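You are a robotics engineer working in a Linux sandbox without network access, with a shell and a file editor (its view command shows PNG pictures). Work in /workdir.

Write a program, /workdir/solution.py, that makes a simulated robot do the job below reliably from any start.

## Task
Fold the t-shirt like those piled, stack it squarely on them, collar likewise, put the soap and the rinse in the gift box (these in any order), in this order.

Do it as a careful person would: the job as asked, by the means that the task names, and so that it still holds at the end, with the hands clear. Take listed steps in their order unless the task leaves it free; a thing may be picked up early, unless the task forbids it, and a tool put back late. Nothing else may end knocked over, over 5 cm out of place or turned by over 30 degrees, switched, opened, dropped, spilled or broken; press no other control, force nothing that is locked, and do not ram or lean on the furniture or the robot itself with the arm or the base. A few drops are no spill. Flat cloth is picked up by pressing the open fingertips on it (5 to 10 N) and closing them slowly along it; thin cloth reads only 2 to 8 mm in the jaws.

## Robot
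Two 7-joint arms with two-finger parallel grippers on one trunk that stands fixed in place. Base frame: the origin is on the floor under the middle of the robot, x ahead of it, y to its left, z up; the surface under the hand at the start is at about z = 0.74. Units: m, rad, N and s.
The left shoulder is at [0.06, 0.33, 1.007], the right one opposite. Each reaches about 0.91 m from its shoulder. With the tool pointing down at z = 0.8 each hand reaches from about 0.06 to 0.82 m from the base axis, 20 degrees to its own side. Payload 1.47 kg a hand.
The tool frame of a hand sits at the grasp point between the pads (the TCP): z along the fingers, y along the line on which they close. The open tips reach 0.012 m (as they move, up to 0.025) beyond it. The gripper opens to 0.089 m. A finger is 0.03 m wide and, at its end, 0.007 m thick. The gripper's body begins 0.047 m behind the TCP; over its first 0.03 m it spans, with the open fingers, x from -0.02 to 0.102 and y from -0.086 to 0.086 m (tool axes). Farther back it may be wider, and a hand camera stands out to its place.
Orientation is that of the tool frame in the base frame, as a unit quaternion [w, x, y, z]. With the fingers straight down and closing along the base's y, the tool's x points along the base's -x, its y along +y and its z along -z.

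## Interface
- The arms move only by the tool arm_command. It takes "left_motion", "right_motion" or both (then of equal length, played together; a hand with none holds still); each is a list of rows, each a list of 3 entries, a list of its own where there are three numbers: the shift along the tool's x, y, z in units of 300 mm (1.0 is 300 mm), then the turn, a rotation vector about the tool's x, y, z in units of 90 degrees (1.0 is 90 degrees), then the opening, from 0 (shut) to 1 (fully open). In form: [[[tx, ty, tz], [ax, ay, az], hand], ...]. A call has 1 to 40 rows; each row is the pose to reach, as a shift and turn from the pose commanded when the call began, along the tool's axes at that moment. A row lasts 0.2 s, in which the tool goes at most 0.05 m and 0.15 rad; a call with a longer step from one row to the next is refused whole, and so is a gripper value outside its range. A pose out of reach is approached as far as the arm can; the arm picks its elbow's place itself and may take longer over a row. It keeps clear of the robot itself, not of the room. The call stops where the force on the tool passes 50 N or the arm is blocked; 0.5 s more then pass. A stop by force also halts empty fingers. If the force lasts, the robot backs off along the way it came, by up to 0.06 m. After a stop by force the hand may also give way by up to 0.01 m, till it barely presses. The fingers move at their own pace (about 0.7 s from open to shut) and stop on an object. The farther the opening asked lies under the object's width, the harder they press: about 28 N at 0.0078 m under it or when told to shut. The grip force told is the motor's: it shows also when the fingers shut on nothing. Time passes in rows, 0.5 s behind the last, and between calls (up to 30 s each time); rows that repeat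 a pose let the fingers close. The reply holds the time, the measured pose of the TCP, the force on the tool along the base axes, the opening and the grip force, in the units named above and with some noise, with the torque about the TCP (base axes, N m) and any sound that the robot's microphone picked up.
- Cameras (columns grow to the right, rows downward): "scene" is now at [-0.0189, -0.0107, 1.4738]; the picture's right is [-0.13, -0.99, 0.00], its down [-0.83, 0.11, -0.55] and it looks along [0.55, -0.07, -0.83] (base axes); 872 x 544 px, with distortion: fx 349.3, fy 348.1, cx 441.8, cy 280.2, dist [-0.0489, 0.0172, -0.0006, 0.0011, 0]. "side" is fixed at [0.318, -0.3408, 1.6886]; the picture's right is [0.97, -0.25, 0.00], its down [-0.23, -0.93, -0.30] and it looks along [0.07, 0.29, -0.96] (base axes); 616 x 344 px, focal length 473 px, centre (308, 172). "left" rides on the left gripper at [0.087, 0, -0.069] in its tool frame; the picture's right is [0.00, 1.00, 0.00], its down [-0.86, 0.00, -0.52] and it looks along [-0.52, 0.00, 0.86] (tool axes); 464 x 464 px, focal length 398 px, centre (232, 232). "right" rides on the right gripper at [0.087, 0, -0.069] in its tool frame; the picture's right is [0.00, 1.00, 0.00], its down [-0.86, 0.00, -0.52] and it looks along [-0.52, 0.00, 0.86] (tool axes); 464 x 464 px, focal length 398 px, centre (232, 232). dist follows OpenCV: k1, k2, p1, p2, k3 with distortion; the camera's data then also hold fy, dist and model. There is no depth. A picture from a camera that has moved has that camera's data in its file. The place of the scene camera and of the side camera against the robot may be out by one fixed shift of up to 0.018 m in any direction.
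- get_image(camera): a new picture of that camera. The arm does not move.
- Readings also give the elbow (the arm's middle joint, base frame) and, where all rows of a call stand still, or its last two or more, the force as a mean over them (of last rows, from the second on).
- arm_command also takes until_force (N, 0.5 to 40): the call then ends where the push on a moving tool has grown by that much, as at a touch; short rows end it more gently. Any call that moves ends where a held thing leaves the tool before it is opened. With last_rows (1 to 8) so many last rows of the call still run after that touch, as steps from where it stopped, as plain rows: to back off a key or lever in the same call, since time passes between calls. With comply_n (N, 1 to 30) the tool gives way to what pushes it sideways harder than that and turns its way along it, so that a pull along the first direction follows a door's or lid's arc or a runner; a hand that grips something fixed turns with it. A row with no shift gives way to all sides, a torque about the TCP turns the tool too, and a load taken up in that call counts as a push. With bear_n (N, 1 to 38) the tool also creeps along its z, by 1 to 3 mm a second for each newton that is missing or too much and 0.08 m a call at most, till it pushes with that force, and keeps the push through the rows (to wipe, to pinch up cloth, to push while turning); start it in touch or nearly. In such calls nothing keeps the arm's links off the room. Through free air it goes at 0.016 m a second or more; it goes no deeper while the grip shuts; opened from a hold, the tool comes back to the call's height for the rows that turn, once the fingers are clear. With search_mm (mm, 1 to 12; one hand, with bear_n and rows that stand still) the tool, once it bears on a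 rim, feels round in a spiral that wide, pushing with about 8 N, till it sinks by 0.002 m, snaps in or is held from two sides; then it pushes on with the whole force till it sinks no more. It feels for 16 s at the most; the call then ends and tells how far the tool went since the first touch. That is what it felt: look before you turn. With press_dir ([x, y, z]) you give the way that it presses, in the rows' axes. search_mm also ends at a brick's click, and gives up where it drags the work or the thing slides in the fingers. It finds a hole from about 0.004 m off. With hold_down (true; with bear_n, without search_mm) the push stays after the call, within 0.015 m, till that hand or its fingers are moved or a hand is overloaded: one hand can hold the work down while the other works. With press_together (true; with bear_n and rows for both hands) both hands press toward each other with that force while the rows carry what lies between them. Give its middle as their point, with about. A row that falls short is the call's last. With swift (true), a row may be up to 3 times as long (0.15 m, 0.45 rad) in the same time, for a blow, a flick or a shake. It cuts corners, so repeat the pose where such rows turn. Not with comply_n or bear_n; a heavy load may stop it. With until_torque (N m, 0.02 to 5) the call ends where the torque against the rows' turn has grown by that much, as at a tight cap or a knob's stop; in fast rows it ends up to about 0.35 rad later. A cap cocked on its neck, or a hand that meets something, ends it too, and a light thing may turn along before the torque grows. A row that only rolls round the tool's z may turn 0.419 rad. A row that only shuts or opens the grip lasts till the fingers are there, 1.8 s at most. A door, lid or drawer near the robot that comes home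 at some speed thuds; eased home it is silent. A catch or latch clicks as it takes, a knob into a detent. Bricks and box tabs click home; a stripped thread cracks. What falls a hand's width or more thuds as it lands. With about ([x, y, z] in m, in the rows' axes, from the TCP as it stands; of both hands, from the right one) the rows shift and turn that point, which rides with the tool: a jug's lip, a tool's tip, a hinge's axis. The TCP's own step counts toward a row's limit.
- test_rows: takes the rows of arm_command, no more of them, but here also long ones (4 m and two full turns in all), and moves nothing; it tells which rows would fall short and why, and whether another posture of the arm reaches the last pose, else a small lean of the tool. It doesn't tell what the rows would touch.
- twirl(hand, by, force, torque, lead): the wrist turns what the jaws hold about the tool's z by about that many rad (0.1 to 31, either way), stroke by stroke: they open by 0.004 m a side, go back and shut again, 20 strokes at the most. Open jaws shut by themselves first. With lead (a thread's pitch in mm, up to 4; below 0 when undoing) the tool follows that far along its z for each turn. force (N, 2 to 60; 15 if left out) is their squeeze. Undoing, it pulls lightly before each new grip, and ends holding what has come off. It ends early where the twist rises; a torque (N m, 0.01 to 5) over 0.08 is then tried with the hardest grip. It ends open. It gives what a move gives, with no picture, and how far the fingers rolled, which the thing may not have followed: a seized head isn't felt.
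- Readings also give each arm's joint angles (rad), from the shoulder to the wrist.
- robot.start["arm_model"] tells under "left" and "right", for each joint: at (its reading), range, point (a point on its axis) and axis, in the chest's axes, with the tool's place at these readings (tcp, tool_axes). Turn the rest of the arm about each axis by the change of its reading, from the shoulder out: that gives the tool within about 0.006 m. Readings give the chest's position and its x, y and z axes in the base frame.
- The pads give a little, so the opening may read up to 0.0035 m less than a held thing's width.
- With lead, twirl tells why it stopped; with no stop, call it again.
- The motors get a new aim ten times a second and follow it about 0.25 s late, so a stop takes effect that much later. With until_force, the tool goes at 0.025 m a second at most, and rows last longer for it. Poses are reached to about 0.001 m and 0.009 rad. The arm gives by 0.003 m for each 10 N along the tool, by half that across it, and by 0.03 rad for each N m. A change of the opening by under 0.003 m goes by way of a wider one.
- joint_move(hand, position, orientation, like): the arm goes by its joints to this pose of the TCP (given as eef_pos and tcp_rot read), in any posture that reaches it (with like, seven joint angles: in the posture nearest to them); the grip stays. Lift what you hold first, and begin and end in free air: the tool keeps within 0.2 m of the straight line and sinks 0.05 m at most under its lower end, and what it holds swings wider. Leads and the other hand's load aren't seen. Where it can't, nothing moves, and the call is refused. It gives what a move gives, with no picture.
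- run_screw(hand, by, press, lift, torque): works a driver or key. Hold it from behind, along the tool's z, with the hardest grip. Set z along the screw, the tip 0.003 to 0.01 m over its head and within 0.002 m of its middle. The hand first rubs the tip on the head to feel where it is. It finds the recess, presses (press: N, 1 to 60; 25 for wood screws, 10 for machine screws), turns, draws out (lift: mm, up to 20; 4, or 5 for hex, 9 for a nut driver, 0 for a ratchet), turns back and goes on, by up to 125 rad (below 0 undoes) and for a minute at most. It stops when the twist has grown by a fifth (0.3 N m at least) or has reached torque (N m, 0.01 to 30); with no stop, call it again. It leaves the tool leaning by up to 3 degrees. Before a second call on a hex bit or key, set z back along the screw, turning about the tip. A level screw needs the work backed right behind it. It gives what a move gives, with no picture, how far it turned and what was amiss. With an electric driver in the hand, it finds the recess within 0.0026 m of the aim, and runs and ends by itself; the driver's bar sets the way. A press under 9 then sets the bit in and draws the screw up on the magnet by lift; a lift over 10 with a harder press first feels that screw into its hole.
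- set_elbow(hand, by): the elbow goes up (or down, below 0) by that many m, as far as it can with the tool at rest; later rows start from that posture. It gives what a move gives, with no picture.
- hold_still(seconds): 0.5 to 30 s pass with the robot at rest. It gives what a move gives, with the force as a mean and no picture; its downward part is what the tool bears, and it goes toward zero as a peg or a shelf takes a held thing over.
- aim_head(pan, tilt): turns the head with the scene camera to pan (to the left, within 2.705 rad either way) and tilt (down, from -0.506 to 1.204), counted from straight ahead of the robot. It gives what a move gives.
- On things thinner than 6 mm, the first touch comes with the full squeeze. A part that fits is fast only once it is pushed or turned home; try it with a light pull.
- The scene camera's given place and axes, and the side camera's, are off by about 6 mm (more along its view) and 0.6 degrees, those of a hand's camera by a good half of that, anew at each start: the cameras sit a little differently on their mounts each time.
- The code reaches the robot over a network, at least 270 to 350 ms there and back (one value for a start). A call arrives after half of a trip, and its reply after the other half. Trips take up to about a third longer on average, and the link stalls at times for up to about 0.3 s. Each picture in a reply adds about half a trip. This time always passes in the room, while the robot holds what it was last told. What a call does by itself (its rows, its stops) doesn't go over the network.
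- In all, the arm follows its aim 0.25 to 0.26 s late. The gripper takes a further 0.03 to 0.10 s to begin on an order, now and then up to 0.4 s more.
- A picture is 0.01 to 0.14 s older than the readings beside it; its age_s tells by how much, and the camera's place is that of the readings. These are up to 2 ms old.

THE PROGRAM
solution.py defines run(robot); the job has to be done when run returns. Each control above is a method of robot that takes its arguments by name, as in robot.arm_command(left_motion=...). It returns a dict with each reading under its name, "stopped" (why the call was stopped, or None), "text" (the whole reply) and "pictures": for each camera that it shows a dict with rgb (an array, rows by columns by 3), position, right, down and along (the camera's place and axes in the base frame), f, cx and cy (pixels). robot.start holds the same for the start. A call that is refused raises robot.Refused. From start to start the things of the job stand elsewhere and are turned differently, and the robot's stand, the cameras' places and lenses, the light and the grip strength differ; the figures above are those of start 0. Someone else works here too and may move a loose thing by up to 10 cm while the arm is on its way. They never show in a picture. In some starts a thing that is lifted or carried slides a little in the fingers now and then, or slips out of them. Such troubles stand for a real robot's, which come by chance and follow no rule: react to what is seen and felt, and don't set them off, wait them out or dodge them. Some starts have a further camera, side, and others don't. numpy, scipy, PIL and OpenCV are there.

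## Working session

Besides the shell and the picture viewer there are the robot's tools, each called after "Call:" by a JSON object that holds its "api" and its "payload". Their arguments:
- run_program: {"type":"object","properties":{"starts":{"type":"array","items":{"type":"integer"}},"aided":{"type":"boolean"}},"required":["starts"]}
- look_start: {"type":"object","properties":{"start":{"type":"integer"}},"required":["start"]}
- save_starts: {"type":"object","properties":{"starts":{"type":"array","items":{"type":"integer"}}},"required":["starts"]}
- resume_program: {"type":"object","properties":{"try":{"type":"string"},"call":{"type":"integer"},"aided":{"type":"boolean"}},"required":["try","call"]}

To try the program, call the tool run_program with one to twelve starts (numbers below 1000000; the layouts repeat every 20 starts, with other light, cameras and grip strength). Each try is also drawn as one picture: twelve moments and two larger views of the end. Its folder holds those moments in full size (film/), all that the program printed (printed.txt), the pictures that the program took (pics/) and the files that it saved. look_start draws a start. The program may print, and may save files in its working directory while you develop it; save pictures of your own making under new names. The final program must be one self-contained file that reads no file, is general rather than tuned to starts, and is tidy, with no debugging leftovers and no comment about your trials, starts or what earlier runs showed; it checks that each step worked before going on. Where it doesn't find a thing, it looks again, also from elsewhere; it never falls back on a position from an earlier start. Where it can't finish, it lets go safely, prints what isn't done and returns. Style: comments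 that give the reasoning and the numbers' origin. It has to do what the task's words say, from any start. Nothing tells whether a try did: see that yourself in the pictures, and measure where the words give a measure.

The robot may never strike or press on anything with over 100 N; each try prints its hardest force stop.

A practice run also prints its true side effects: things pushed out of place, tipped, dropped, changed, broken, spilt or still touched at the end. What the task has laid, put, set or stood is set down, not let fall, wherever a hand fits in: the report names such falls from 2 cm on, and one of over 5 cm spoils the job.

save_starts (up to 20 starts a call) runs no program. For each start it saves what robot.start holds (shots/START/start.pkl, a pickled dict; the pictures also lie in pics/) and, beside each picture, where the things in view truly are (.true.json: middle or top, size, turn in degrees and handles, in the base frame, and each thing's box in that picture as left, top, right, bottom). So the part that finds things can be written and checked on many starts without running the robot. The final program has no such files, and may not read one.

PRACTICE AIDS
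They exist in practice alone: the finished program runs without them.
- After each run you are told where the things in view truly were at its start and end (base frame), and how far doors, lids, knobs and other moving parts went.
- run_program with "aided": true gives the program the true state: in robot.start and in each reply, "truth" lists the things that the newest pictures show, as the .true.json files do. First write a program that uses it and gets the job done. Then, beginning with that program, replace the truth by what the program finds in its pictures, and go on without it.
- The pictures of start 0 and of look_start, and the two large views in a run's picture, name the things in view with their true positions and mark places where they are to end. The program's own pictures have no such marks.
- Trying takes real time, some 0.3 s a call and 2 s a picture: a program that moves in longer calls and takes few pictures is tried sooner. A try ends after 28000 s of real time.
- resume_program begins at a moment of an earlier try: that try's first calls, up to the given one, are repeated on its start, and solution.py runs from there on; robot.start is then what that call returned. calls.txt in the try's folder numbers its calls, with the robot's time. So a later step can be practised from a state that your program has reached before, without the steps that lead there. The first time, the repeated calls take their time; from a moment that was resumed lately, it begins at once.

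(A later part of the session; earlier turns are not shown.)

```bash
cd /workdir && cat src/g_shirt.py
```

```text
# ---------------------------------------------------------------- handling the shirt

# Openings before a pinch: a wider one gathers more cloth, so the thicker the layers, the wider it is.
PINCH_GAP, CARRY_GAP, HALVING_GAP = 0.04, 0.05, 0.056
# Two hands on the packet: each finger (0.03 m wide) stays 0.01 m inside its side.
GRIP_SPACING = 0.136
# The folded shirt is a little lower than a piled one (0.021) where the fingers press on it.
PACKET_HEIGHT = 0.018


class Shirt:
    def __init__(self, bench):
        self.bench, self.arms = bench, bench.arms
        # Where the cloth is expected, where the hands last left it, and the way in which it trailed behind them.
        self.spot, self.last_grips, self.trailing = None, [], None
        # The packet's middle and heading against its print.
        self.print_offset = None
        self.misses = self.hangs_due = 0

    # ---- seeing

    def loose_cloth(self, view):
        """The largest piece of dyed cloth beside the pile, or None. Even in a heap the shirt covers over 0.02 m^2."""
        things = self.bench.things
        mask = view.dyed() & ~view.covered_by(things['pile'], 0.01) & ~view.covered_by(things['rinse'])
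        parts = blobs(opened(mask & (view.grid[..., 0] > self.bench.near_edge - 0.05), 1))
        return parts[0] if parts and view.area(parts[0]) > 0.013 else None

    def look(self, height=HIGH):
        """A view from above with the shirt's outline, taken again until the shirt is well within it."""
        for _ in range(4):
            if self.spot is None:
                view = self.bench.overview(TABLE + 0.02)
                cloth = self.loose_cloth(view)
                self.spot = self.middle() if cloth is None else view.grid[cloth].mean(0)
            view = View(self.bench.look_down(self.spot, height, 'left' if self.spot[1] > -0.2 else 'right'), self.spot)
            cloth = self.loose_cloth(view)
            if cloth is None:
                self.spot, height = None, HIGH
                continue
            view.set_cloth(cloth)
            middle = (view.outline.min(0) + view.outline.max(0)) / 2
            off, self.spot = norm(middle - self.spot), middle
            if off < 0.04 or (off < 0.12 and not (grown(cloth, 2) & ~view.seen).any()):
                return view
        raise Trouble('the t-shirt is not to be seen')

    def on_table(self):
        self.spot = None
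        return self.loose_cloth(self.bench.overview(TABLE + 0.02)) is not None

    def room(self, points):
        """How far points are from the table's edge and the things on it, less the bulge of a finger's links."""
        points = np.asarray(points)
        return np.min([points[..., 0] - self.bench.near_edge + 0.015]
                      + [block.distance(points) - 0.02 for block in self.bench.blocks()], 0)

    def can_grip(self, point, room):
        """Whether a pinch here has this much room, and does not close across the rim of the gifts' board."""
        return self.room(point) > room and abs(self.bench.board.distance(point)) > 0.03

    def best_lie(self):
        """Where the shirt is to be folded: on its front, in the middle of the lane, with the collar toward the robot.

        Folded in half from there it heads like the pile. It is 0.444 m long, and its hem goes no farther out than the
        hands reach. What a lane has over 0.54 m serves to bring it nearer to the middle between the arms."""
        right, left = self.bench.lane
        middle, spare = (left + right) / 2, max((left - right - 0.54) / 2, 0)
        hem = np.clip(self.bench.near_edge + 0.475, 0.72, 0.81)
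        return Pose((hem + HEM_V, middle - np.clip(middle, -spare, spare)), math.pi, BACK)

    def middle(self):
        return np.array([self.bench.near_edge + 0.24, self.best_lie().origin[1]])

    def work_zone(self):
        """The table that the shirt sweeps as it is laid out."""
        return Block(self.best_lie().at((0, -0.04)), 0, (0.58, 0.47), TABLE)

    # ---- gripping

    def deeper(self):
        """After a pinch that missed, the next one goes a little farther in from the cloth's rim."""
        return 0.007 * (self.misses % 3)

    def holding(self, hands):
        """The hands with cloth in them: a single layer reads 0.002 m, the whole packet about 0.01."""
        return [hand for hand in hands if 0.001 < self.arms.gap(hand) < 0.025]

    def pinch(self, way, gap=PINCH_GAP, thick=0.004, force=6):
        """Presses the open fingertips on cloth of this thickness at the way's points and closes them; lets go if that fails."""
        hands = list(way)
        floor = max(goal['p'][2] for goal in way.values()) - (TIP - tip_reach(gap))
        self.misses += 1
        self.bench.park()
        if not self.bench.travel(amended(way, z=floor + LOW_HOVER, gap=gap)):
            return False
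        self.arms.move(each(hands, z=floor + thick + 0.005), until_force=5)
        above = max(self.arms.tip(hand)[2] for hand in hands) - floor
        # A touch much higher up is on something else. Bearing down covers about 0.005 m a row.
        if above < thick + 0.03:
            press = {**each(hands), 'rows': 2 + math.ceil(max(above, 0) / 0.005)}
            if self.arms.move(press, each(hands, gap=0), bear_n=force) and self.holding(hands) == hands:
                self.misses = 0
                return True
        self.let_go(hands, gap)
        return False

    def haul(self, *ways, **options):
        """Moves with the cloth in hand; after a stop that left all grips whole, goes on from the nearest way."""
        hands = [hand for hand in HANDS if hand in ways[0]]
        if not self.arms.move(*ways, **options) and self.holding(hands) == hands:
            nearest = np.argmin([self.distance_to(way) for way in ways])
            if not self.arms.move(*ways[nearest:], **options):
                return False
        return self.holding(hands) == hands

    def distance_to(self, way):
        return sum(norm(way[hand]['p'] - self.arms.tip(hand)) for hand in HANDS if hand in way)

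    def let_go(self, hands, gap=PINCH_GAP):
        self.arms.move(each(hands, gap=gap), each(hands, by=[0, 0, 0.035]))

    def sweep_off(self, way):
        """Lets go of a rim and leaves for the way's goals, outward first: that smooths the cloth instead of plucking it up."""
        outward = {h: dict(by=xyz(0.6 * (goal['p'] - self.arms.tip(h)), 0.004), lean=goal['lean']) for h, goal in way.items()}
        self.arms.move(each(way, gap=0.028), outward, way)

    def give_up_hold(self, hands):
        """After a slip or a snag: lets the cloth that is still held down toward the middle of the free table."""
        held = self.holding(hands)
        if held:
            self.bench.park([hand for hand in hands if hand not in held])
            shift = self.middle() - np.mean([self.arms.tip(hand)[:2] for hand in held], 0)
            self.arms.move(each(held, by=xyz(shift / 2, 0)),
                           {hand: dict(p=xyz(self.arms.tip(hand)[:2] + shift, TABLE + 0.04)) for hand in held})
        self.let_go(held or hands)
        self.spot, self.trailing, self.last_grips = None, None, []

    # ---- spreading

    def hanging_tracks(self, grips, closings, slack, span, goal, path, square):
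        """Both hands' Stops for hang_and_lay: the pinch, four on the way up, and the rest of the path."""
        middle, line, apart = grips.mean(0), heading(grips[1] - grips[0]), norm(grips[1] - grips[0])
        turn, tracks = wrap(goal - line), []
        for side, grip, start in zip((-0.5, 0.5), grips, closings):
            end = start + turn + (wrap(line + math.pi / 2 - start, math.pi) if square else 0)
            track = [Stop(xyz(grip, TABLE + 0.002), start, pinch=True, gap=PINCH_GAP), Stop(xyz(grip, TABLE + 0.1), start)]
            # The hands rise before they have turned far, so that the cloth does not sweep the table.
            for s, rise in ((0.3, 0.6), (0.65, 0.95), (1, 1)):
                place = middle + s * (path[0][:2] - middle) + side * (apart + s * (slack - apart)) * along(line + s * turn)
                track.append(Stop(xyz(place, TABLE + rise * (path[0][2] - TABLE)), start + s * (end - start)))
            tracks.append(track + [Stop(point + xyz(side * span * along(goal), 0), end) for point in path[1:]])
        return tracks

    def hang_and_lay(self, grips, closings, span, layouts, square=False):
        """Picks the cloth up at two points, pulls it taut (to the span at most) and lays it out; None if out of reach.

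        A layout is (heading of the line from the first grip to the second, path of their middle, extra cost). The path
        begins where the cloth hangs and ends where the hands have left it. If square, the jaws turn square to that line."""
        grips = np.array(grips)
        slack, best = min(norm(grips[1] - grips[0]), span - 0.03), (IMPOSSIBLE,)
        for goal, path, extra in sorted(layouts, key=lambda layout: layout[2]):
            if extra <= best[0]:
                tracks = self.hanging_tracks(grips, closings, slack, span, goal, path, square)
                cost, ways, hands = plan(tracks, self.bench.blocks())
                best = cheapest([best, (cost + extra, ways, hands, goal, path)])
        if best[0] >= IMPOSSIBLE:
            return None
        _, ways, hands, goal, path = best
        self.last_grips, self.trailing = list(grips), None
        if not self.pinch(ways[0]):
            return False
        outward = dict(zip(hands, (xyz(-along(goal), 0), xyz(along(goal), 0))))
        if self.haul(*ways[1:5]):
            self.arms.move({hand: dict(by=outward[hand] * (span + 0.02 - slack) / 2) for hand in hands}, until_force=2)
            # The hands stop a little late, so they give 0.008 m back.
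            reached = min((self.arms.tip(hands[1]) - self.arms.tip(hands[0])) @ outward[hands[1]] - 0.008, span)
            rest = [{h: {**way[h], 'p': way[h]['p'] + outward[h] * (reached - span) / 2} for h in hands} for way in ways[5:]]
            if len(self.holding(hands)) == 2 and self.haul(*rest[:-1]):
                self.last_grips, self.trailing = [self.arms.tip(hand)[:2] for hand in hands], unit((path[0] - path[-1])[:2])
                self.spot = path[-2][:2] + 0.18 * self.trailing
                self.sweep_off(rest[-1])
                return True
        self.give_up_hold(hands)
        return False

    def crosswise(self, path, extras):
        """Layouts across the lane. The path holds (y from the middle, height); extras maps (heading, side) to a cost."""
        limit, path = np.ptp(self.bench.lane) / 2 - 0.035, path + ((path[-1][0], 0.045),)
        return [(goal, [xyz(self.middle() + [ahead, side * min(y, limit)], TABLE + z) for y, z in path], extra + 10 * abs(ahead))
                for (goal, side), extra in extras.items() for ahead in (0, -0.025, 0.05)]

    def tips(self, view):
        """Grips half a finger's width inside the cloth's corners that a hand can get at: (point, closing line, bluntness)."""
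        grips = [(point + (0.015 + self.deeper()) * inward, heading(left_of(inward)), blunt)
                 for point, inward, blunt in sharp_tips(view)]
        return [grip for grip in grips if self.can_grip(grip[0], 0.025)]

    def shake_out(self, view):
        """Hangs the shirt by two of its corners and lays it across the lane, to bring the hem to light."""
        def merit(pair):
            (a, _, blunt_a), (b, _, blunt_b) = pair
            if not self.last_grips:
                return norm(a - b) - 0.5 * (blunt_a + blunt_b)
            # Once the shirt is drawn out, neighbouring corners open it; opposite ones only make a rope of it.
            sideways = (view.outline - a) @ left_of(unit(b - a))
            again = all(norm(np.array(self.last_grips) - point).min() < 0.06 for point in (a, b))
            return min(norm(a - b), 0.3) - 0.5 * (blunt_a + blunt_b) - 1.5 * min(sideways.max(), -sideways.min()) - 0.15 * again

        # Two grippers side by side need 0.11 m. The hands come down more slowly than they advance, which draws the cloth out.
        pairs = [pair for pair in itertools.combinations(self.tips(view), 2) if norm(pair[0][0] - pair[1][0]) > 0.11]
        layouts = self.crosswise(((-0.18, 0.33), (-0.1, 0.29), (0.18, 0.12), (0.15, 0.012)),
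                                 dict.fromkeys(itertools.product((0, math.pi), (-1, 1)), 0))
        for pair in sorted(pairs, key=merit, reverse=True)[:4]:
            grips, closings, _ = zip(*pair)
            if self.hang_and_lay(grips, closings, 2 * HALF_WIDTH, layouts) is not None:
                return
        self.draw_out(view)

    def draw_out(self, view):
        """Hangs the shirt by one point: the corner that hung lowest last time, else the sharpest, else where there is room."""
        tail = np.zeros(2) if self.trailing is None else self.trailing
        tips = sorted(self.tips(view), key=lambda tip: 0.2 * tip[2] - tip[0] @ tail)
        inner = view.grid[opened(view.cloth, 4)]
        for point, closing, _ in tips[:3] + [(inner[np.argmax(self.room(inner))], closing, 0) for closing in (0, math.pi / 2)]:
            if self.hang_from(xyz(point, TABLE + 0.002), closing):
                return
        raise Trouble('the t-shirt is out of reach')

    def hang_from(self, grip, closing):
        """Lifts the shirt by one point, jerks it open and draws it out aslant over the lane; False if out of reach.

        From a corner it hangs down by its diagonal, about 0.52 m."""
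        near, far, options = self.bench.near_edge + 0.03, min(self.bench.near_edge + 0.53, 0.79), []
        for side in (-0.1, 0.1):
            start, end = np.array([near, self.middle()[1] - side]), np.array([far, self.middle()[1] + side])
            path = (((grip[:2] + start) / 2, 0.35), (start, 0.56), (start, 0.5),
                    (end, max(0.52 - norm(end - start), 0.04)), (end, 0.015))
            track = [Stop(grip, closing, pinch=True, gap=PINCH_GAP)] + [Stop(xyz(xy, TABLE + z), closing) for xy, z in path]
            options.append(plan([track], self.bench.blocks()) + (start, end))
        cost, ways, hands, start, end = cheapest(options)
        if cost >= IMPOSSIBLE:
            return False
        if self.pinch(ways[0], thick=0.015):
            jerks = [{**amended(ways[2], by=[0, 0, drop]), 'step': 0.12} for drop in (-0.12, 0, -0.12, 0)]
            if self.haul(*ways[1:3]) and self.arms.move(*jerks, swift=True) and self.haul(*ways[3:]):
                self.let_go(hands)
                self.spot, self.trailing, self.last_grips = (start + end) / 2, unit(start - end), []
                self.hangs_due = max(self.hangs_due - 1, 0)
            else:
                self.give_up_hold(hands)
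        return True

    def lay_by_hem(self, corners):
        """Hangs the shirt by the ends of its hem close to the robot and draws it out over the table, front down.

        One finger goes beside the hem, so that the cloth hangs from its very rim and may trail either way. The path
< truncated lines 258-292 >
...angle)) < 0.3 and np.abs(off).max() < 0.055
                and body.at((0, COLLAR_V))[0] > self.bench.near_edge - 0.02
                and all(self.sleeve_grip(view, body, side, 0.19 - 0.02 * hem_lays) for side in (-1, 1)))

    def spread(self):
        """Works on the shirt until it is ready to be folded; returns the view and the pose."""
        hem_lays = 0
        for _ in range(20):
            view = self.look()
            body = BODY.find(view)
            if self.ready(view, body, hem_lays):
                return view, body
            corners = self.open_hem(view, body)
            laid = self.lay_by_hem(corners) if corners and self.misses < 3 else None
            if laid is not None:
                hem_lays, self.trailing, self.hangs_due = hem_lays + laid, None, 0
                continue
            # A rope stays one between two hands. What hangs lowest from one hand is a true corner, so two such hangs undo it.
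            if self.last_grips and rectangle(view.outline, TABLE).size[1] < 0.18:
                self.hangs_due = 2
            (self.draw_out if self.hangs_due else self.shake_out)(view)
        raise Trouble('the t-shirt would not lie flat')

    # ---- folding

    @staticmethod
    def fold_track(edge, end, land, gap):
        """The Stops that take the cloth's rim at edge, with one finger 0.006 m beside it, and lay it on the point end.

        There the cloth lies land high. The hand is tilted so that the finger beside the cloth reaches the table."""
        way, inset = unit(end - edge), gap / 2 - 0.006
        travel = max(norm(end - edge) - 2 * inset - 0.002, 0.045)
        start, closing = edge + inset * way, heading(way)
        track = [Stop(xyz(start, TABLE + 0.002), closing, pinch=True, gap=gap, tilt=0.045)]
        for angle in np.linspace(0, math.pi, 6)[1:]:
            # An arc flatter than a half circle keeps the cloth slack, so that the part on the table is not dragged.
            s = ((1 - math.cos(angle)) / 2 + angle / math.pi) / 2
            height = 0.004 + land * s + 0.39 * math.sin(angle) * travel
            track.append(Stop(xyz(start + s * travel * way, TABLE + height), closing))
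        return track + [Stop(track[-1].point + xyz(0.04 * way, 0.033), closing, gap=0.028)]

    def fold_over(self, choices, gap, thick, force):
        """Makes the cheapest of the folds (tracks, extra cost); the caller looks at what came of it."""
        best = (IMPOSSIBLE, None, None)
        for tracks, extra in sorted(choices, key=lambda choice: choice[1]):
            if extra < best[0]:
                cost, ways, hands = plan(tracks, self.bench.blocks())
                best = cheapest([best, (cost + extra, ways, hands)])
        _, ways, hands = best
        if not (ways and self.pinch(ways[0], gap, thick, force)):
            return
        if self.haul(*ways[1:-1]):
            self.sweep_off(ways[-1])
        else:
            # After a slip the other hand goes to the nearer end of its arc.
            self.arms.move(min(amended(ways[0], z=TABLE + 0.012), ways[-2], key=self.distance_to))
            self.let_go(hands)

    def rim_grip(self, view, pose, side, beyond, best, shifts):
        """A grip (u, v) near v = best where one side of the shirt reaches beyond a line, or None.

        Where the rim lies too near to the box or the pile, the grip moves along it or in from it."""
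        rims = [(extent(view, pose, 0, best + shift)[int(side > 0)], shift) for shift in shifts]
        ranked = sorted((2 * inside + abs(shift) - 2 * side * u, (u - side * inside, best + shift))
                        for u, shift in rims for inside in np.arange(0, 0.08, 0.005))
        places = np.array([place for _, place in ranked])
        free = places[(side * places[:, 0] > beyond) & (self.room(pose.at(places - [side * 0.014, 0])) > 0.03)]
        return tuple(free[0]) if len(free) else None

    def sleeve_grip(self, view, pose, side, beyond):
        """A grip just below the point of the sleeve, which lies at v = 0.068 when flat."""
        uv = pose.uv(view.outline)
        point = uv[np.argmax(np.where(np.abs(uv[:, 1] - 0.06) < 0.08, side * uv[:, 0], -np.inf))]
        return self.rim_grip(view, pose, side, beyond, np.clip(point[1] - 0.012, 0.02, 0.10), np.arange(-0.06, 0.061, 0.006))

    def fold_side(self, view, pose, side, crease):
        """Folds one side in at u = side * crease, by the sleeve and near the hem, and again what still stands out by much."""
        def track(rim):
            return self.fold_track(pose.at(rim), pose.at((2 * side * crease - rim[0], rim[1])), 0.008, gap)

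        # A flap under 0.022 m is narrower than what a pinch gathers.
        for turn, margin in enumerate((0.022, 0.022, 0.03, 0.04, 0.04)):
            uv, gap = pose.uv(view.outline), PINCH_GAP + 2 * self.deeper()
            low = uv[hem_end(uv, side), 1] + 0.022
            # The hem's end is at the limit of reach, so grips farther up are on offer at a cost.
            hems = [(rim, 40 * up) for up in (0, 0.025, 0.05, 0.075)
                    for rim in [self.rim_grip(view, pose, side, crease + margin, low + up, np.arange(0, 0.025, 0.006))] if rim]
            sleeve = self.sleeve_grip(view, pose, side, crease + margin)
            # Where both hands do not fit, the hem goes first, since that leaves the sleeve lying flat for its own grip.
            choices = [([track(hem)], (30 if turn else 15) + extra) for hem, extra in hems]
            if sleeve:
                choices += [([track(sleeve)], 20)] + [([track(hem), track(sleeve)], extra) for hem, extra in hems]
            if not choices:
                break
            self.fold_over(choices, gap, 0.004, 6)
            view = self.look()
        return view

    def fold_half(self, view, pose):
        """Lays the collar end on the hem end, which turns the front up; less far where the arms would fall short."""
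        for _ in range(4):
            across = np.median([extent(view, pose, 0, v) for v in (0.04, 0.08, 0.11)], 0)
            # The stiff collar (0.1 m wide) slips from a pinch, so the hands grip beside it.
            middle, best = across.mean(), np.clip(np.ptp(across) - 0.045, 0.124, 0.15)
            target = np.median([extent(view, pose, 0, v).mean() for v in (-0.2, -0.16, -0.12)])
            hem, neck = extent(view, pose, 1, middle, 0.07)
            # Midway between the folded and the open length.
            if neck - hem < 0.32:
                break
            # The top layer gets the length of the piled shirts, or more if the hem would show otherwise.
            mirror, gap, choices = min(2 * (neck - FOLDED[0]), hem + neck), HALVING_GAP + 2 * self.deeper(), []
            for short, spacing in itertools.product((0, 0.015, 0.03, 0.05), (best, GRIP_SPACING)):
                shoulders = [(middle + u, extent(view, pose, 1, middle + u, 0.003)[1]) for u in (-spacing / 2, spacing / 2)]
                choices.append(([self.fold_track(pose.at((u, v)), pose.at((u - middle + target, mirror - v + short)), 0.014, gap)
                                 for u, v in shoulders], 150 * short + 1.5 * (spacing != best)))
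            self.fold_over(choices, gap, 0.009, 8)
            self.spot = pose.at((0, -0.13))
            view = self.look(0.5)
        return view

    def fold(self, leeway):
        """Folds the sides in and the shirt in half; returns the packet, or None if it is not like the piled shirts."""
        def first_crease():
            return -np.median([extent(view, pose, 0, v)[0] for v in (-0.2, -0.12, -0.04, 0.04, 0.1)])

        view, pose = self.spread()
        half = FOLDED[1] / 2
        view = self.fold_side(view, pose, -1, half)
        # The fold may have dragged the shirt; its open half tells where it lies now.
        shifted = OPEN_HALF.refine(view, pose)
        if shifted.misfit < 0.25:
            pose = shifted
        # The second crease makes up for the error of the first. Its sleeve may reach out past that one, and goes in again.
        view = self.fold_side(view, pose, 1, np.clip(FOLDED[1] - first_crease(), half - 0.015, half + 0.005))
        view = self.fold_side(view, pose, -1, max(first_crease(), half - 0.005))
        return self.packet(self.fold_half(view, pose), leeway)

    def packet(self, view, leeway):
        """The folded shirt as a Block headed toward its collar, if it is like the piled shirts.

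        That is: their face, their size to within an eighth of their length, nothing hanging out, the print square."""
        face, outline = STOCK.find(view, (FRONT,)), rectangle(view.outline, TABLE + PACKET_HEIGHT)
        angle = face.angle + wrap(outline.angle - face.angle, math.pi / 2) / 2
        local = Pose(outline.centre, angle, FRONT)
        across = np.median([extent(view, local, 0, v) for v in np.linspace(-0.08, 0.06, 6)], 0)
        ends = np.array([np.median([extent(view, local, 1, u)[0] for u in (-0.05, 0, 0.05)]), extent(view, local, 1, 0, 0.07)[1]])
        packet = Block(local.at((across.mean(), ends.mean())), angle, (np.ptp(ends), np.ptp(across)), outline.top)
        middle, skew = self.print_offset = face.uv(packet.centre), packet.angle - face.angle
        flaws = (face.misfit / 0.3, *np.abs(packet.size - FOLDED) / 0.028, packet.distance(view.outline).max() / 0.025,
                 abs(middle[0]) / 0.025, abs(skew) / 0.1)
        return packet if max(flaws) < leeway else None

    # ---- stacking

    def plan_carry(self, packet, angle, beyond, short):
        """The hands' ways with the packet, to lie at this heading and so much short of the pile's middle.

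        It hangs down so far beyond the pile's far edge before it is drawn back over it."""
        pile, base, inset = self.bench.things['pile'], packet.top - PACKET_HEIGHT, CARRY_GAP / 2 - 0.007
        hang, turn = packet.size[0] - 2 * inset, wrap(angle - packet.angle)
        grip = packet.centre - along(packet.angle) * (packet.size[0] / 2 - inset)
        # The cloth that the pinch gathered spreads out again, 0.008 m less than it lay before.
        goal = pile.centre - along(angle) * (packet.size[0] / 2 - 2 * inset + short - 0.008)
        # Up and down the hands follow arcs about the collar end, as (along, up) in units of the hanging length.
        rise = [xyz(grip + along(packet.angle) * hang * d, base + 0.002 + hang * h)
                for d, h in ((0, 0), (0.08, 0.3), (0.35, 0.8))]
        out = hang - 0.008 + beyond
        flight = [xyz(xy, pile.top + hang + 0.045)
                  for xy in np.linspace(grip + 0.6 * hang * along(packet.angle), goal + out * along(angle), 3)]
        arc = (((out / hang, 0.8), (0.65, 0.65), (0.25, 0.3), (0.08, 0.08)) if beyond else
               ((0.9, 0.97), (0.6, 0.78), (0.25, 0.42), (0.06, 0.1)))
        fall = [xyz(goal + along(angle) * hang * d, pile.top + 0.02 + hang * h) for d, h in (*arc, (0, 0.02), (-0.09, 0.17))]
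        headings = packet.angle + turn * np.array([0, 0, 0, 0, 0.5] + [1] * 7)
        tracks = [[Stop(point + xyz(side * GRIP_SPACING * left_of(along(a)), 0), a)
                   for point, a in zip(rise + flight + fall, headings)] for side in (0.5, -0.5)]
        for track in tracks:
            # The tilt lifts the finger that is on the packet by about half its height.
            track[0] = Stop(track[0].point, packet.angle, pinch=True, gap=CARRY_GAP, tilt=0.2)
        return plan(tracks, self.bench.blocks())

    def stack(self, packet):
        """Lifts the packet by the ends of its fold, which keeps it shut and flat, and draws it onto the pile.

        Where the far hand would fall short, the packet is let down directly, or else a little askew or short."""
        best, landings = (IMPOSSIBLE, None, None), ((0.03, 0, 0), (0, 0, 4), (0, 0.012, 9))
        for (beyond, short, extra), skew in itertools.product(landings, (0, -0.06, 0.06, -0.12, 0.12)):
            extra += 600 * skew ** 2
            if extra < best[0]:
                cost, ways, hands = self.plan_carry(packet, self.bench.things['pile'].angle + skew, beyond, short)
                best = cheapest([best, (cost + extra, ways, hands)])
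        _, ways, hands = best
        if not (ways and self.pinch(ways[0], CARRY_GAP, PACKET_HEIGHT)):
            return False
        if self.haul(*ways[1:6]) and self.haul(*ways[6:-1], step=0.03):
            # The fold is lowered until it bears, but not pressed: the piled shirts slide easily on their board.
            if min(self.arms.force(hand)[2] for hand in hands) < 1.5:
                self.arms.move(each(hands, by=[0, 0, -0.012]), step=0.002, until_force=1.5)
            self.arms.move(each(hands, gap=0.03), each(hands, by=[0, 0, 0.008]), ways[-1], step=0.02)
            return True
        self.give_up_hold(hands)
        return False

    def packet_on_pile(self, packet, leeway):
        """The packet as it lies on the pile, if it is still in shape. It has no outline there, so its print tells the place."""
        pile = self.bench.things['pile']
        z = pile.top + PACKET_HEIGHT - 0.005
        view = View(self.bench.look_down(pile.centre, 0.45, z=z), pile.centre, z=z)
        if not view.dyed().any():
            return None
        view.set_cloth(blobs(view.dyed())[0])
        face, (middle, skew) = STOCK.find(view, (FRONT,)), self.print_offset
        laid = Block(face.at(middle), face.angle + skew, packet.size, pile.top + PACKET_HEIGHT)
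        stray = np.minimum(pile.distance(view.outline), laid.distance(view.outline)).max()
        return laid if max(face.misfit / 0.3, stray / 0.025) < leeway else None

    def stack_squarely(self, packet, leeway):
        """Stacks the packet, from the table or from where it lies askew, until it is within 0.03 m and 0.2 rad of the pile."""
        pile = self.bench.locate_pile()
        for lenience in (1, 1.25, 1.5):
            laid = self.stack(packet) or packet.top > pile.top
            if self.on_table():
                packet = self.packet(self.look(0.5), leeway)
            else:
                packet = self.packet_on_pile(packet, leeway) if laid else None
                if (packet and norm(packet.centre - pile.centre) < 0.03 * lenience
                        and abs(wrap(packet.angle - pile.angle)) < 0.2 * lenience):
                    return True
            if packet is None:
                break
        return False

    def fold_and_stack(self):
        """A fold or a stack that fails its check is shaken open and done again, with a milder check each time."""
        for leeway in (1, 1.25, 1.5, 2):
            if leeway > 1:
                pile, self.trailing, self.hangs_due = self.bench.things['pile'], None, 2
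                if not self.on_table():
                    self.hang_from(xyz(pile.centre + 0.07 * pile.axes[0], pile.top), pile.angle)
            packet = self.fold(leeway)
            if packet and self.stack_squarely(packet, leeway):
                return
        raise Trouble('the t-shirt would not come to lie folded on the pile')
```

```bash
cd /workdir && sed -n 255,296p src/g_shirt.py; cat src/a_base.py src/b_arms.py
```

```text
        """Hangs the shirt by the ends of its hem close to the robot and draws it out over the table, front down.

        One finger goes beside the hem, so that the cloth hangs from its very rim and may trail either way. The path
        starts a shirt's length up and back; the grips, 0.022 m in from the corners, are 0.285 m apart when taut."""
        lie = self.best_lie()
        path = [xyz(lie.at((0, HEM_V + 0.028 + v)), TABLE + z)
                for v, z in ((0.52, 0.47), (0.47, 0.40), (0.10, 0.05), (0, 0.01), (-0.04, 0.045))]
        for point in path:
            # Any nearer, the hands would be at the robot's own trunk.
            point[0] = max(point[0], 0.195)
        # If the arms would cross, a quarter turn comes first; it ends with the far corner on the side of the hand that needs it.
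        quarter_turns = self.crosswise(((0, 0.45), (-0.14, 0.38), (-0.14, 0.22), (0, 0.05), (0.14, 0.012)),
                                       {(0, 1): 20, (math.pi, -1): 20})
        return self.hang_and_lay([point + 0.022 * inward + (0.012 + self.deeper()) * up for point, inward, up in corners],
                                 [heading(up) for _, _, up in corners], 0.285, [(heading(lie.eu), path, 0)] + quarter_turns, True)

    def open_hem(self, view, body):
        """The hem's corners, if the lower part of the shirt lies open enough to tell them and they are a hem's width apart."""
        guesses = [(SKIRT.refine(view, body), 0.3)] if body.misfit < 0.3 else []
        guesses.append((SKIRT.find(view), 0.22))
        if self.trailing is not None:
            # What trailed behind the hands is most likely the hem, so a poorer match will do there.
            guesses.append((SKIRT.find(view, toward=heading(-self.trailing)), 0.32))
        for pose, limit in guesses:
            corners = hem_corners(view, pose)
            if (pose.misfit < limit and 0.22 < norm(corners[0][0] - corners[1][0]) < 0.37
                    and all(self.can_grip(point + 0.025 * inward + 0.012 * up, 0.022) for point, inward, up in corners)):
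                return corners
        return None

    def ready(self, view, body, hem_lays):
        """Whether the shirt lies smooth and at the best lie, with both sleeves out where they can be gripped.

        Each lay by the hem that did not bring this about lowers the demands. A hem turned up a little does no harm."""
        lie, hem = self.best_lie(), np.array([extent(view, body, 1, u)[0] for u in (-0.11, 0, 0.11)])
        off = lie.uv(body.at((0, hem[1]))) - (0, HEM_V)
        return (body.face == BACK and body.misfit < 0.04 + 0.02 * hem_lays and hem.max() < -0.19
                and abs(wrap(body.angle - lie.angle)) < 0.3 and np.abs(off).max() < 0.055
                and body.at((0, COLLAR_V))[0] > self.bench.near_edge - 0.02
                and all(self.sleeve_grip(view, body, side, 0.19 - 0.02 * hem_lays) for side in (-1, 1)))

    def spread(self):
"""Folds the t-shirt like the piled ones, stacks it on them, and puts the soap and the rinse in the gift box.

1. Survey. The hand cameras find the things from straight above. A gift that lies where the shirt will go is put
   aside, and where the box and the pile leave too narrow a lane, the empty box is moved for the time being.
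2. Spreading. The shirt is hung by its corners until its hem shows, and then laid out by the hem, front down.
3. Folding. Both sides go in and the collar end goes onto the hem end, as on the piled shirts.
4. Stacking. The packet is carried by its fold and drawn onto the pile, with its collar the same way.
5. Packing. The box goes back to its place, and the soap and the rinse are set down in it.

Every step is checked by the grip's opening or by a new picture, and done again if it did not work. The robot's
figures come from its description, the sizes and colours of things are measured on the things, and all places come
from pictures. Units are m, rad and N, in the base frame.
"""
import itertools
import math

import cv2
import numpy as np
from scipy.optimize import minimize
from scipy.spatial.distance import cdist
from scipy.spatial.transform import Rotation

# From the robot's description. TIP is how far the shut fingertips stand beyond the TCP.
TABLE = 0.74
HANDS = ('left', 'right')
SHOULDER = {'left': np.array([0.06, 0.33, 1.007]), 'right': np.array([0.06, -0.33, 1.007])}
FULL_GAP = 0.089
TIP = 0.0245


class Trouble(Exception):
    """A step did not work and the job cannot go on."""


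def norm(v):
    return np.linalg.norm(v, axis=-1)


def unit(v):
    v = np.asarray(v, float)
    return v / np.maximum(norm(v), 1e-9)[..., None]


def wrap(angle, period=2 * math.pi):
    return (angle + period / 2) % period - period / 2


def heading(v):
    return math.atan2(v[1], v[0])


def along(angle):
    return np.array([math.cos(angle), math.sin(angle)])


def left_of(v):
    return np.array([-v[1], v[0]])


def xyz(xy, z):
    return np.array([xy[0], xy[1], z])


def cheapest(options):
    """Of tuples that begin with a cost, the one with the lowest."""
    return min(options, key=lambda option: option[0])


class Block:
    """An upright box on the table: middle, heading of its length, size and the height of its top."""

    def __init__(self, centre, angle, size, top):
        self.centre, self.angle, self.size, self.top = np.array(centre[:2], float), angle, np.array(size, float), top
        self.axes = np.array([along(angle), left_of(along(angle))])

    def distance(self, xy):
        """Distance from the outline seen from above, below 0 inside."""
        q = np.abs((np.asarray(xy)[..., :2] - self.centre) @ self.axes.T) - self.size / 2
        return norm(np.maximum(q, 0)) + np.minimum(q.max(-1), 0)

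    def clearance(self, points):
        """Distance from the solid, below 0 inside."""
        d, h = self.distance(points), points[..., 2] - self.top
        return np.hypot(np.maximum(d, 0), np.maximum(h, 0)) + np.minimum(np.maximum(d, h), 0)

    def corners(self, margin=0.0):
        return self.centre + (np.array([[1, 1], [1, -1], [-1, -1], [-1, 1]]) * (self.size / 2 + margin)) @ self.axes
# ---------------------------------------------------------------- the arms

# Link lengths, from the joint axes in the robot's arm model.
UPPER_ARM, FOREARM, WRIST_OFFSET, WRIST_TO_TCP = 0.298, 0.351, 0.076, 0.247
# From shoulder to wrist: cramped below the first, sluggish beyond the second, all but straight at the third.
MIN_STRETCH, MAX_STRETCH, FULL_STRETCH = 0.24, 0.625, 0.64
# The last joint's range to either side, less a margin.
YAW_RANGE = 2.7
# Heights of the fingertips: in flight they clear the bottle and the pile (0.08), before a pinch the cloth's wrinkles.
HOVER, LOW_HOVER = 0.115, 0.05
# The least room between the arms, and the cost that marks a plan as unusable.
NEAREST, IMPOSSIBLE = 0.008, 1000
# Balls that cover an arm: 2 fingertips, 2 finger links, 2 for the gripper, 2 for its camera, wrist, forearm, upper arm.
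RADII = np.array([.016, .016, .022, .022, .052, .05, .028, .02, .058, .058, .05, .05, .055, .06, .065, .06])


def attitude(yaw, lean):
    """Tool axes for fingers that point down, are turned by yaw and then swung toward lean (a vector in rad)."""
    lean = np.asarray(lean, float)
    swing = np.stack([lean[..., 1], -lean[..., 0], 0 * lean[..., 0]], -1)
    return (Rotation.from_rotvec(swing) * Rotation.from_rotvec([0, 0, yaw])).as_matrix() @ np.diag([-1., 1., -1.])


def easy_yaw(hand, point):
    """The yaw in the middle of the wrist's range: the camera is on the side away from the shoulder."""
    return heading(point[:2] - SHOULDER[hand][:2]) + math.pi


def tip_reach(gap):
    """How far the fingertips stand beyond the TCP: an arc through the stated 0.012 open and 0.025 at most."""
    return math.sqrt(0.055 ** 2 - (gap / 2 - 0.0087) ** 2) - 0.030


def arm_shape(hand, tip, yaw, leans, gap):
    """For each lean, the middles of the balls that cover the arm with its elbow up, and its stretch."""
    axes, w = attitude(yaw, leans), gap / 2
    tool = np.array([(0, w, .008), (0, -w, .008), (0, w + .025, -.055), (0, -w - .025, -.055), (0, 0, -.1),
                     (0, 0, -.17), (.087, 0, -.075), (.06, 0, -.11), (0, 0, -WRIST_TO_TCP)]) - [0, 0, TIP]
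    tool = tip + np.einsum('nij,bj->nbi', axes, tool)
    z, out = axes[:, :, 2], tool[:, -1] - SHOULDER[hand]
    wrist = out - WRIST_OFFSET * unit(out - z * (out * z).sum(1, keepdims=True))
    stretch, line = norm(wrist), unit(wrist)
    a = np.clip((UPPER_ARM ** 2 - FOREARM ** 2 + stretch ** 2) / (2 * stretch), -UPPER_ARM, UPPER_ARM)
    elbow = line * a[:, None] + unit([0, 0, 1] - line * line[:, 2:]) * np.sqrt(UPPER_ARM ** 2 - a ** 2)[:, None]
    links = [wrist + s * (elbow - wrist) for s in np.linspace(0, 1, 6)] + [0.6 * elbow]
    return np.concatenate([tool, SHOULDER[hand] + np.stack(links, 1)], 1), stretch


def passage(states):
    """For both hands' states over time: how near the arms come, and the worst overreach of arm or wrist."""
    balls, overreach = [], 0
    for hand in HANDS:
        shapes = [arm_shape(hand, s[:3], s[3], s[None, 4:6], s[6]) for s in states[hand]]
        balls.append(np.concatenate([shape for shape, _ in shapes]))
        overreach = max([overreach] + [stretch[0] - FULL_STRETCH for _, stretch in shapes]
                        + [0.1 * (abs(s[3] - easy_yaw(hand, s)) - YAW_RANGE) for s in states[hand]])
    return (norm(balls[0][:, :, None] - balls[1][:, None]) - RADII[:, None] - RADII).min(), overreach


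# Costs only rank plans. Their unit is a lean of 1 rad in free air; 5 mm too little room weighs as much.

def twist(hand, tip, yaw):
    """The cost of a wrist that is turned far from its middle."""
    off = abs(yaw - easy_yaw(hand, tip))
    return 0.05 * off + 30 * max(off - YAW_RANGE, 0)


def strain(hand, tip, yaw, leans, gap, blocks):
    """The arm's balls for each lean, and the cost of being overstretched, cramped or too near to things."""
    balls, stretch = arm_shape(hand, tip, yaw, leans, gap)
    room = (balls[:, 2:, 2] - TABLE - RADII[2:]).min(1)
    for block in blocks:
        room = np.minimum(room, (block.clearance(balls[:, 2:]) - RADII[2:]).min(1))
    return balls, (400 * np.maximum(stretch - MAX_STRETCH, 0) + 50 * np.maximum(MIN_STRETCH - stretch, 0)
                   + 200 * np.maximum(0.012 - room, 0) + IMPOSSIBLE * ((stretch > FULL_STRETCH) | (room < -0.01)))


class Stop:
    """Where a pair of fingertips is to be, and the heading of their closing line."""

    def __init__(self, point, closing, pinch=False, gap=0.005, tilt=0.0):
        self.point, self.closing, self.pinch, self.gap, self.tilt = np.array(point, float), closing, pinch, gap, tilt

    def leans(self, hand):
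        if self.pinch:
            # Both fingertips must touch, so the hand may only swing about the closing line. A tilt lifts the finger ahead.
            return np.outer(np.linspace(-0.36, 0.36, 13), left_of(along(self.closing))) + self.tilt * along(self.closing)
        # Cloth hangs from a hand at any slant, which gives reach and lets the wrists spread while the tips are close.
        ring = np.array([along(easy_yaw(hand, self.point) + a) for a in np.arange(12) * math.pi / 6])
        return np.vstack([[0, 0]] + [r * ring for r in (0.15, 0.3, 0.45, 0.6, 0.8, 1.0, 1.25)])

    def postures(self, hand, yaw, blocks):
        """The best leans, the arm's balls with them (for a pinch also where it hovers), and their costs."""
        leans = self.leans(hand)
        balls, cost = strain(hand, self.point, yaw, leans, self.gap, blocks)
        cost += (8 if self.pinch else 1) * norm(leans) ** 2
        keep = np.argsort(cost)[:40]
        above = [arm_shape(hand, self.point + [0, 0, LOW_HOVER], yaw, leans[keep], self.gap)[0]] if self.pinch else []
        return leans[keep], [balls[keep]] + above, cost[keep]


def crowding(balls, other_balls):
    """The cost of the arms' nearness, for each posture of one arm against each of the other."""
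    apart = np.min([(cdist(a.reshape(-1, 3), b.reshape(-1, 3)).reshape(a.shape[:2] + b.shape[:2])
                     - RADII[:, None, None] - RADII).min((1, 3)) for a, b in zip(balls, other_balls)], 0)
    return 200 * np.maximum(0.025 - apart, 0) + IMPOSSIBLE * (apart < NEAREST)


def wrist_turns(hand, track, blocks):
    """The fingers close alike after each half turn. Yields (cost, yaws, postures) for those that the wrist allows."""
    for k in range(-3, 6):
        yaws = [stop.closing - math.pi / 2 + k * math.pi for stop in track]
        cost = max(twist(hand, stop.point, yaw) for stop, yaw in zip(track, yaws))
        if cost < 3:
            yield cost, yaws, [stop.postures(hand, yaw, blocks) for stop, yaw in zip(track, yaws)]


def plan(tracks, blocks, hands=None):
    """Chooses hand, wrist turn and leans for one or two tracks of Stops that are passed together.

    Returns (cost, ways, hands); a way maps each hand to its goal for Arms.move."""
    plans = [(math.inf, None, None)]
    for order in [hands] if hands else itertools.permutations(HANDS, len(tracks)):
        for choice in itertools.product(*[wrist_turns(hand, track, blocks) for hand, track in zip(order, tracks)]):
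            turn_costs, yaws, postures = zip(*choice)
            total, ways = sum(turn_costs), []
            for i, at_stop in enumerate(zip(*postures)):
                leans, balls, costs = zip(*at_stop)
                cost = costs[0] if len(tracks) == 1 else costs[0][:, None] + costs[1] + crowding(*balls)
                best = np.unravel_index(np.argmin(cost), cost.shape)
                total += cost[best]
                ways.append({hand: dict(p=tracks[k][i].point, yaw=yaws[k][i], lean=leans[k][best[k]])
                             for k, hand in enumerate(order)})
            if len(tracks) == 2 and total < IMPOSSIBLE:
                # The arms must also stay apart between the Stops.
                stops = {h: np.array([[*way[h]['p'], way[h]['yaw'], *way[h]['lean'], 0.005] for way in ways]) for h in HANDS}
                between = {h: np.concatenate(np.linspace(s[:-1], s[1:], 5)[1:-1]) for h, s in stops.items()}
                total += IMPOSSIBLE * (passage(between)[0] < NEAREST)
            plans.append((total, ways, tuple(order)))
    return cheapest(plans)


def each(hands, **wish):
    """The way that asks the same of all these hands."""
    return {hand: dict(wish) for hand in hands}


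def amended(way, z=None, **wish):
    """The way with other wishes, and at another height if one is given."""
    return {hand: {**goal, 'p': goal['p'] if z is None else xyz(goal['p'], z), **wish} for hand, goal in way.items()}


class Arms:
    """Moves the hands. A hand's state is [shut tips' x, y, z, yaw, lean x, lean y, gap], as last commanded.

    The yaw counts whole turns, so that it tells how far the wrist is wound up."""

    def __init__(self, robot):
        self.robot, self.reply, self.state = robot, robot.start, {}
        for hand in HANDS:
            roll = self.reply[hand + '_joint angles'][6] * (1 if hand == 'left' else -1)
            yaw = easy_yaw(hand, np.array(self.reply[hand + '_eef_pos'])) + roll
            self.state[hand] = np.array([0, 0, 0, yaw, 0, 0, min(self.gap(hand), FULL_GAP)])
            self.adopt(hand)

    def gap(self, hand):
        return self.reply[hand + '_finger_gap']

    def force(self, hand):
        return np.array(self.reply[hand + '_contact_force'])

    def tip(self, hand):
        return self.state[hand][:3].copy()

    def upper_arm_roll(self, hand):
        return abs(self.reply[hand + '_joint angles'][2])

    def adopt(self, hand):
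        """Takes the measured pose as the commanded one, after a call that chose its own end."""
        axes = Rotation.from_quat(np.roll(self.reply[hand + '_tcp_rot'], -1)).as_matrix()
        lean = unit(axes[:2, 2]) * math.acos(np.clip(-axes[2, 2], -1, 1))
        turn = axes.T @ attitude(0, lean)
        state = self.state[hand]
        state[3] += wrap(math.atan2(turn[1, 0], turn[0, 0]) - state[3])
        state[:3], state[4:6] = self.reply[hand + '_eef_pos'] + TIP * axes[:, 2], lean

    @staticmethod
    def tcp(state):
        axes = attitude(state[3], state[4:6])
        return state[:3] - TIP * axes[:, 2], axes

    def rows(self, ways, step=0.045, swift=False):
        """The states that both hands pass, row by row, from the present ones on.

        A way maps hands to any of p, z, by, yaw, lean and gap; it may also set its own step or least number of rows."""
        # A little under what the robot takes in one row.
        longest, turn = (0.14, 0.36) if swift else (0.048, 0.14)
        rows = {hand: [self.state[hand]] for hand in HANDS}
        for way in ways:
            goals, count = {}, way.get('rows', 1)
            for hand in HANDS:
                start, wish = rows[hand][-1], way.get(hand, {})
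                goal = goals[hand] = start.copy()
                for key, at in (('p', slice(0, 3)), ('z', 2), ('yaw', 3), ('lean', slice(4, 6)), ('gap', 6)):
                    goal[at] = wish.get(key, goal[at])
                goal[:3] += wish.get('by', 0)
                change = goal - start
                shift, swing = norm(change[:3]), norm(change[4:6])
                count = max(count, math.ceil(shift / way.get('step', step)), math.ceil((shift + TIP * swing) / longest),
                            math.ceil((abs(change[3]) + swing) / turn))
            for hand in HANDS:
                rows[hand] += list(np.linspace(rows[hand][-1], goals[hand], count + 1)[1:])
        return rows

    def hazard(self, ways):
        """By how much the arms would come nearer than 0.02 m to each other on these ways, or overreach."""
        apart, overreach = passage({hand: rows[1:] for hand, rows in self.rows(ways).items()})
        return max(0.02 - apart, 0) + overreach

    def motion(self, hand, states):
        """The states as rows of arm_command: in the tool's present axes, in units of 0.3 m and 90 degrees."""
        origin, axes = self.tcp(self.state[hand])
        return [[(axes.T @ (place - origin) / 0.3).tolist(),
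                 (Rotation.from_matrix(axes.T @ turned).as_rotvec() / (math.pi / 2)).tolist(),
                 float(np.clip(state[6] / FULL_GAP, 0, 1))] for state in states for place, turned in [self.tcp(state)]]

    def move(self, *ways, step=0.045, **options):
        """Plays the ways in turn and tells whether they ran to their end."""
        hands = [hand for hand in HANDS if any(hand in way for way in ways)]
        rows = self.rows(ways, step, options.get('swift'))
        if options.keys() <= {'swift'} and passage(rows)[0] < 0:
            # Where the arms might touch, they creep and stop at a light push.
            rows, options = self.rows(ways, step), dict(until_force=8)
        pressing = 'bear_n' in options
        for first in range(1, len(rows[hands[0]]), 40):
            states = {hand: rows[hand][first:first + 40] for hand in hands}
            self.reply = self.robot.arm_command(**{h + '_motion': self.motion(h, states[h]) for h in hands}, **options)
            self.state.update({hand: states[hand][-1] for hand in hands})
            # No load here bends the arm by 0.012 m, so a hand that far off was out of reach or held up.
            short = not pressing and any(norm(self.tcp(self.state[h])[0] - self.reply[h + '_eef_pos']) > 0.012 for h in hands)
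            if self.reply['stopped'] or short or pressing:
                for hand in hands:
                    self.adopt(hand)
            if self.reply['stopped'] or short:
                return False
        return True

    def unwind(self, hand):
        """Brings the elbow back up and the joints near their middles if it can, with the tool ending where it is."""
        place, axes = self.tcp(self.state[hand])
        orientation = np.roll(Rotation.from_matrix(axes).as_quat(), 1)
        try:
            self.reply = self.robot.joint_move(hand=hand, position=place.tolist(), orientation=orientation.tolist(),
                                               like=[0, 0.2, 0, 1.5, 0, 1.3, 0])
        except self.robot.Refused:
            return
        self.adopt(hand)

    def let_go_safely(self):
        """Lowers the shut hands until what they hold bears, and only then opens them."""
        shut = [hand for hand in HANDS if self.state[hand][6] == 0]
        if shut:
            self.move(each(shut, z=TABLE + 0.005), step=0.005, until_force=3)
            self.move({hand: dict(gap=self.gap(hand) + 0.02) for hand in shut})
```

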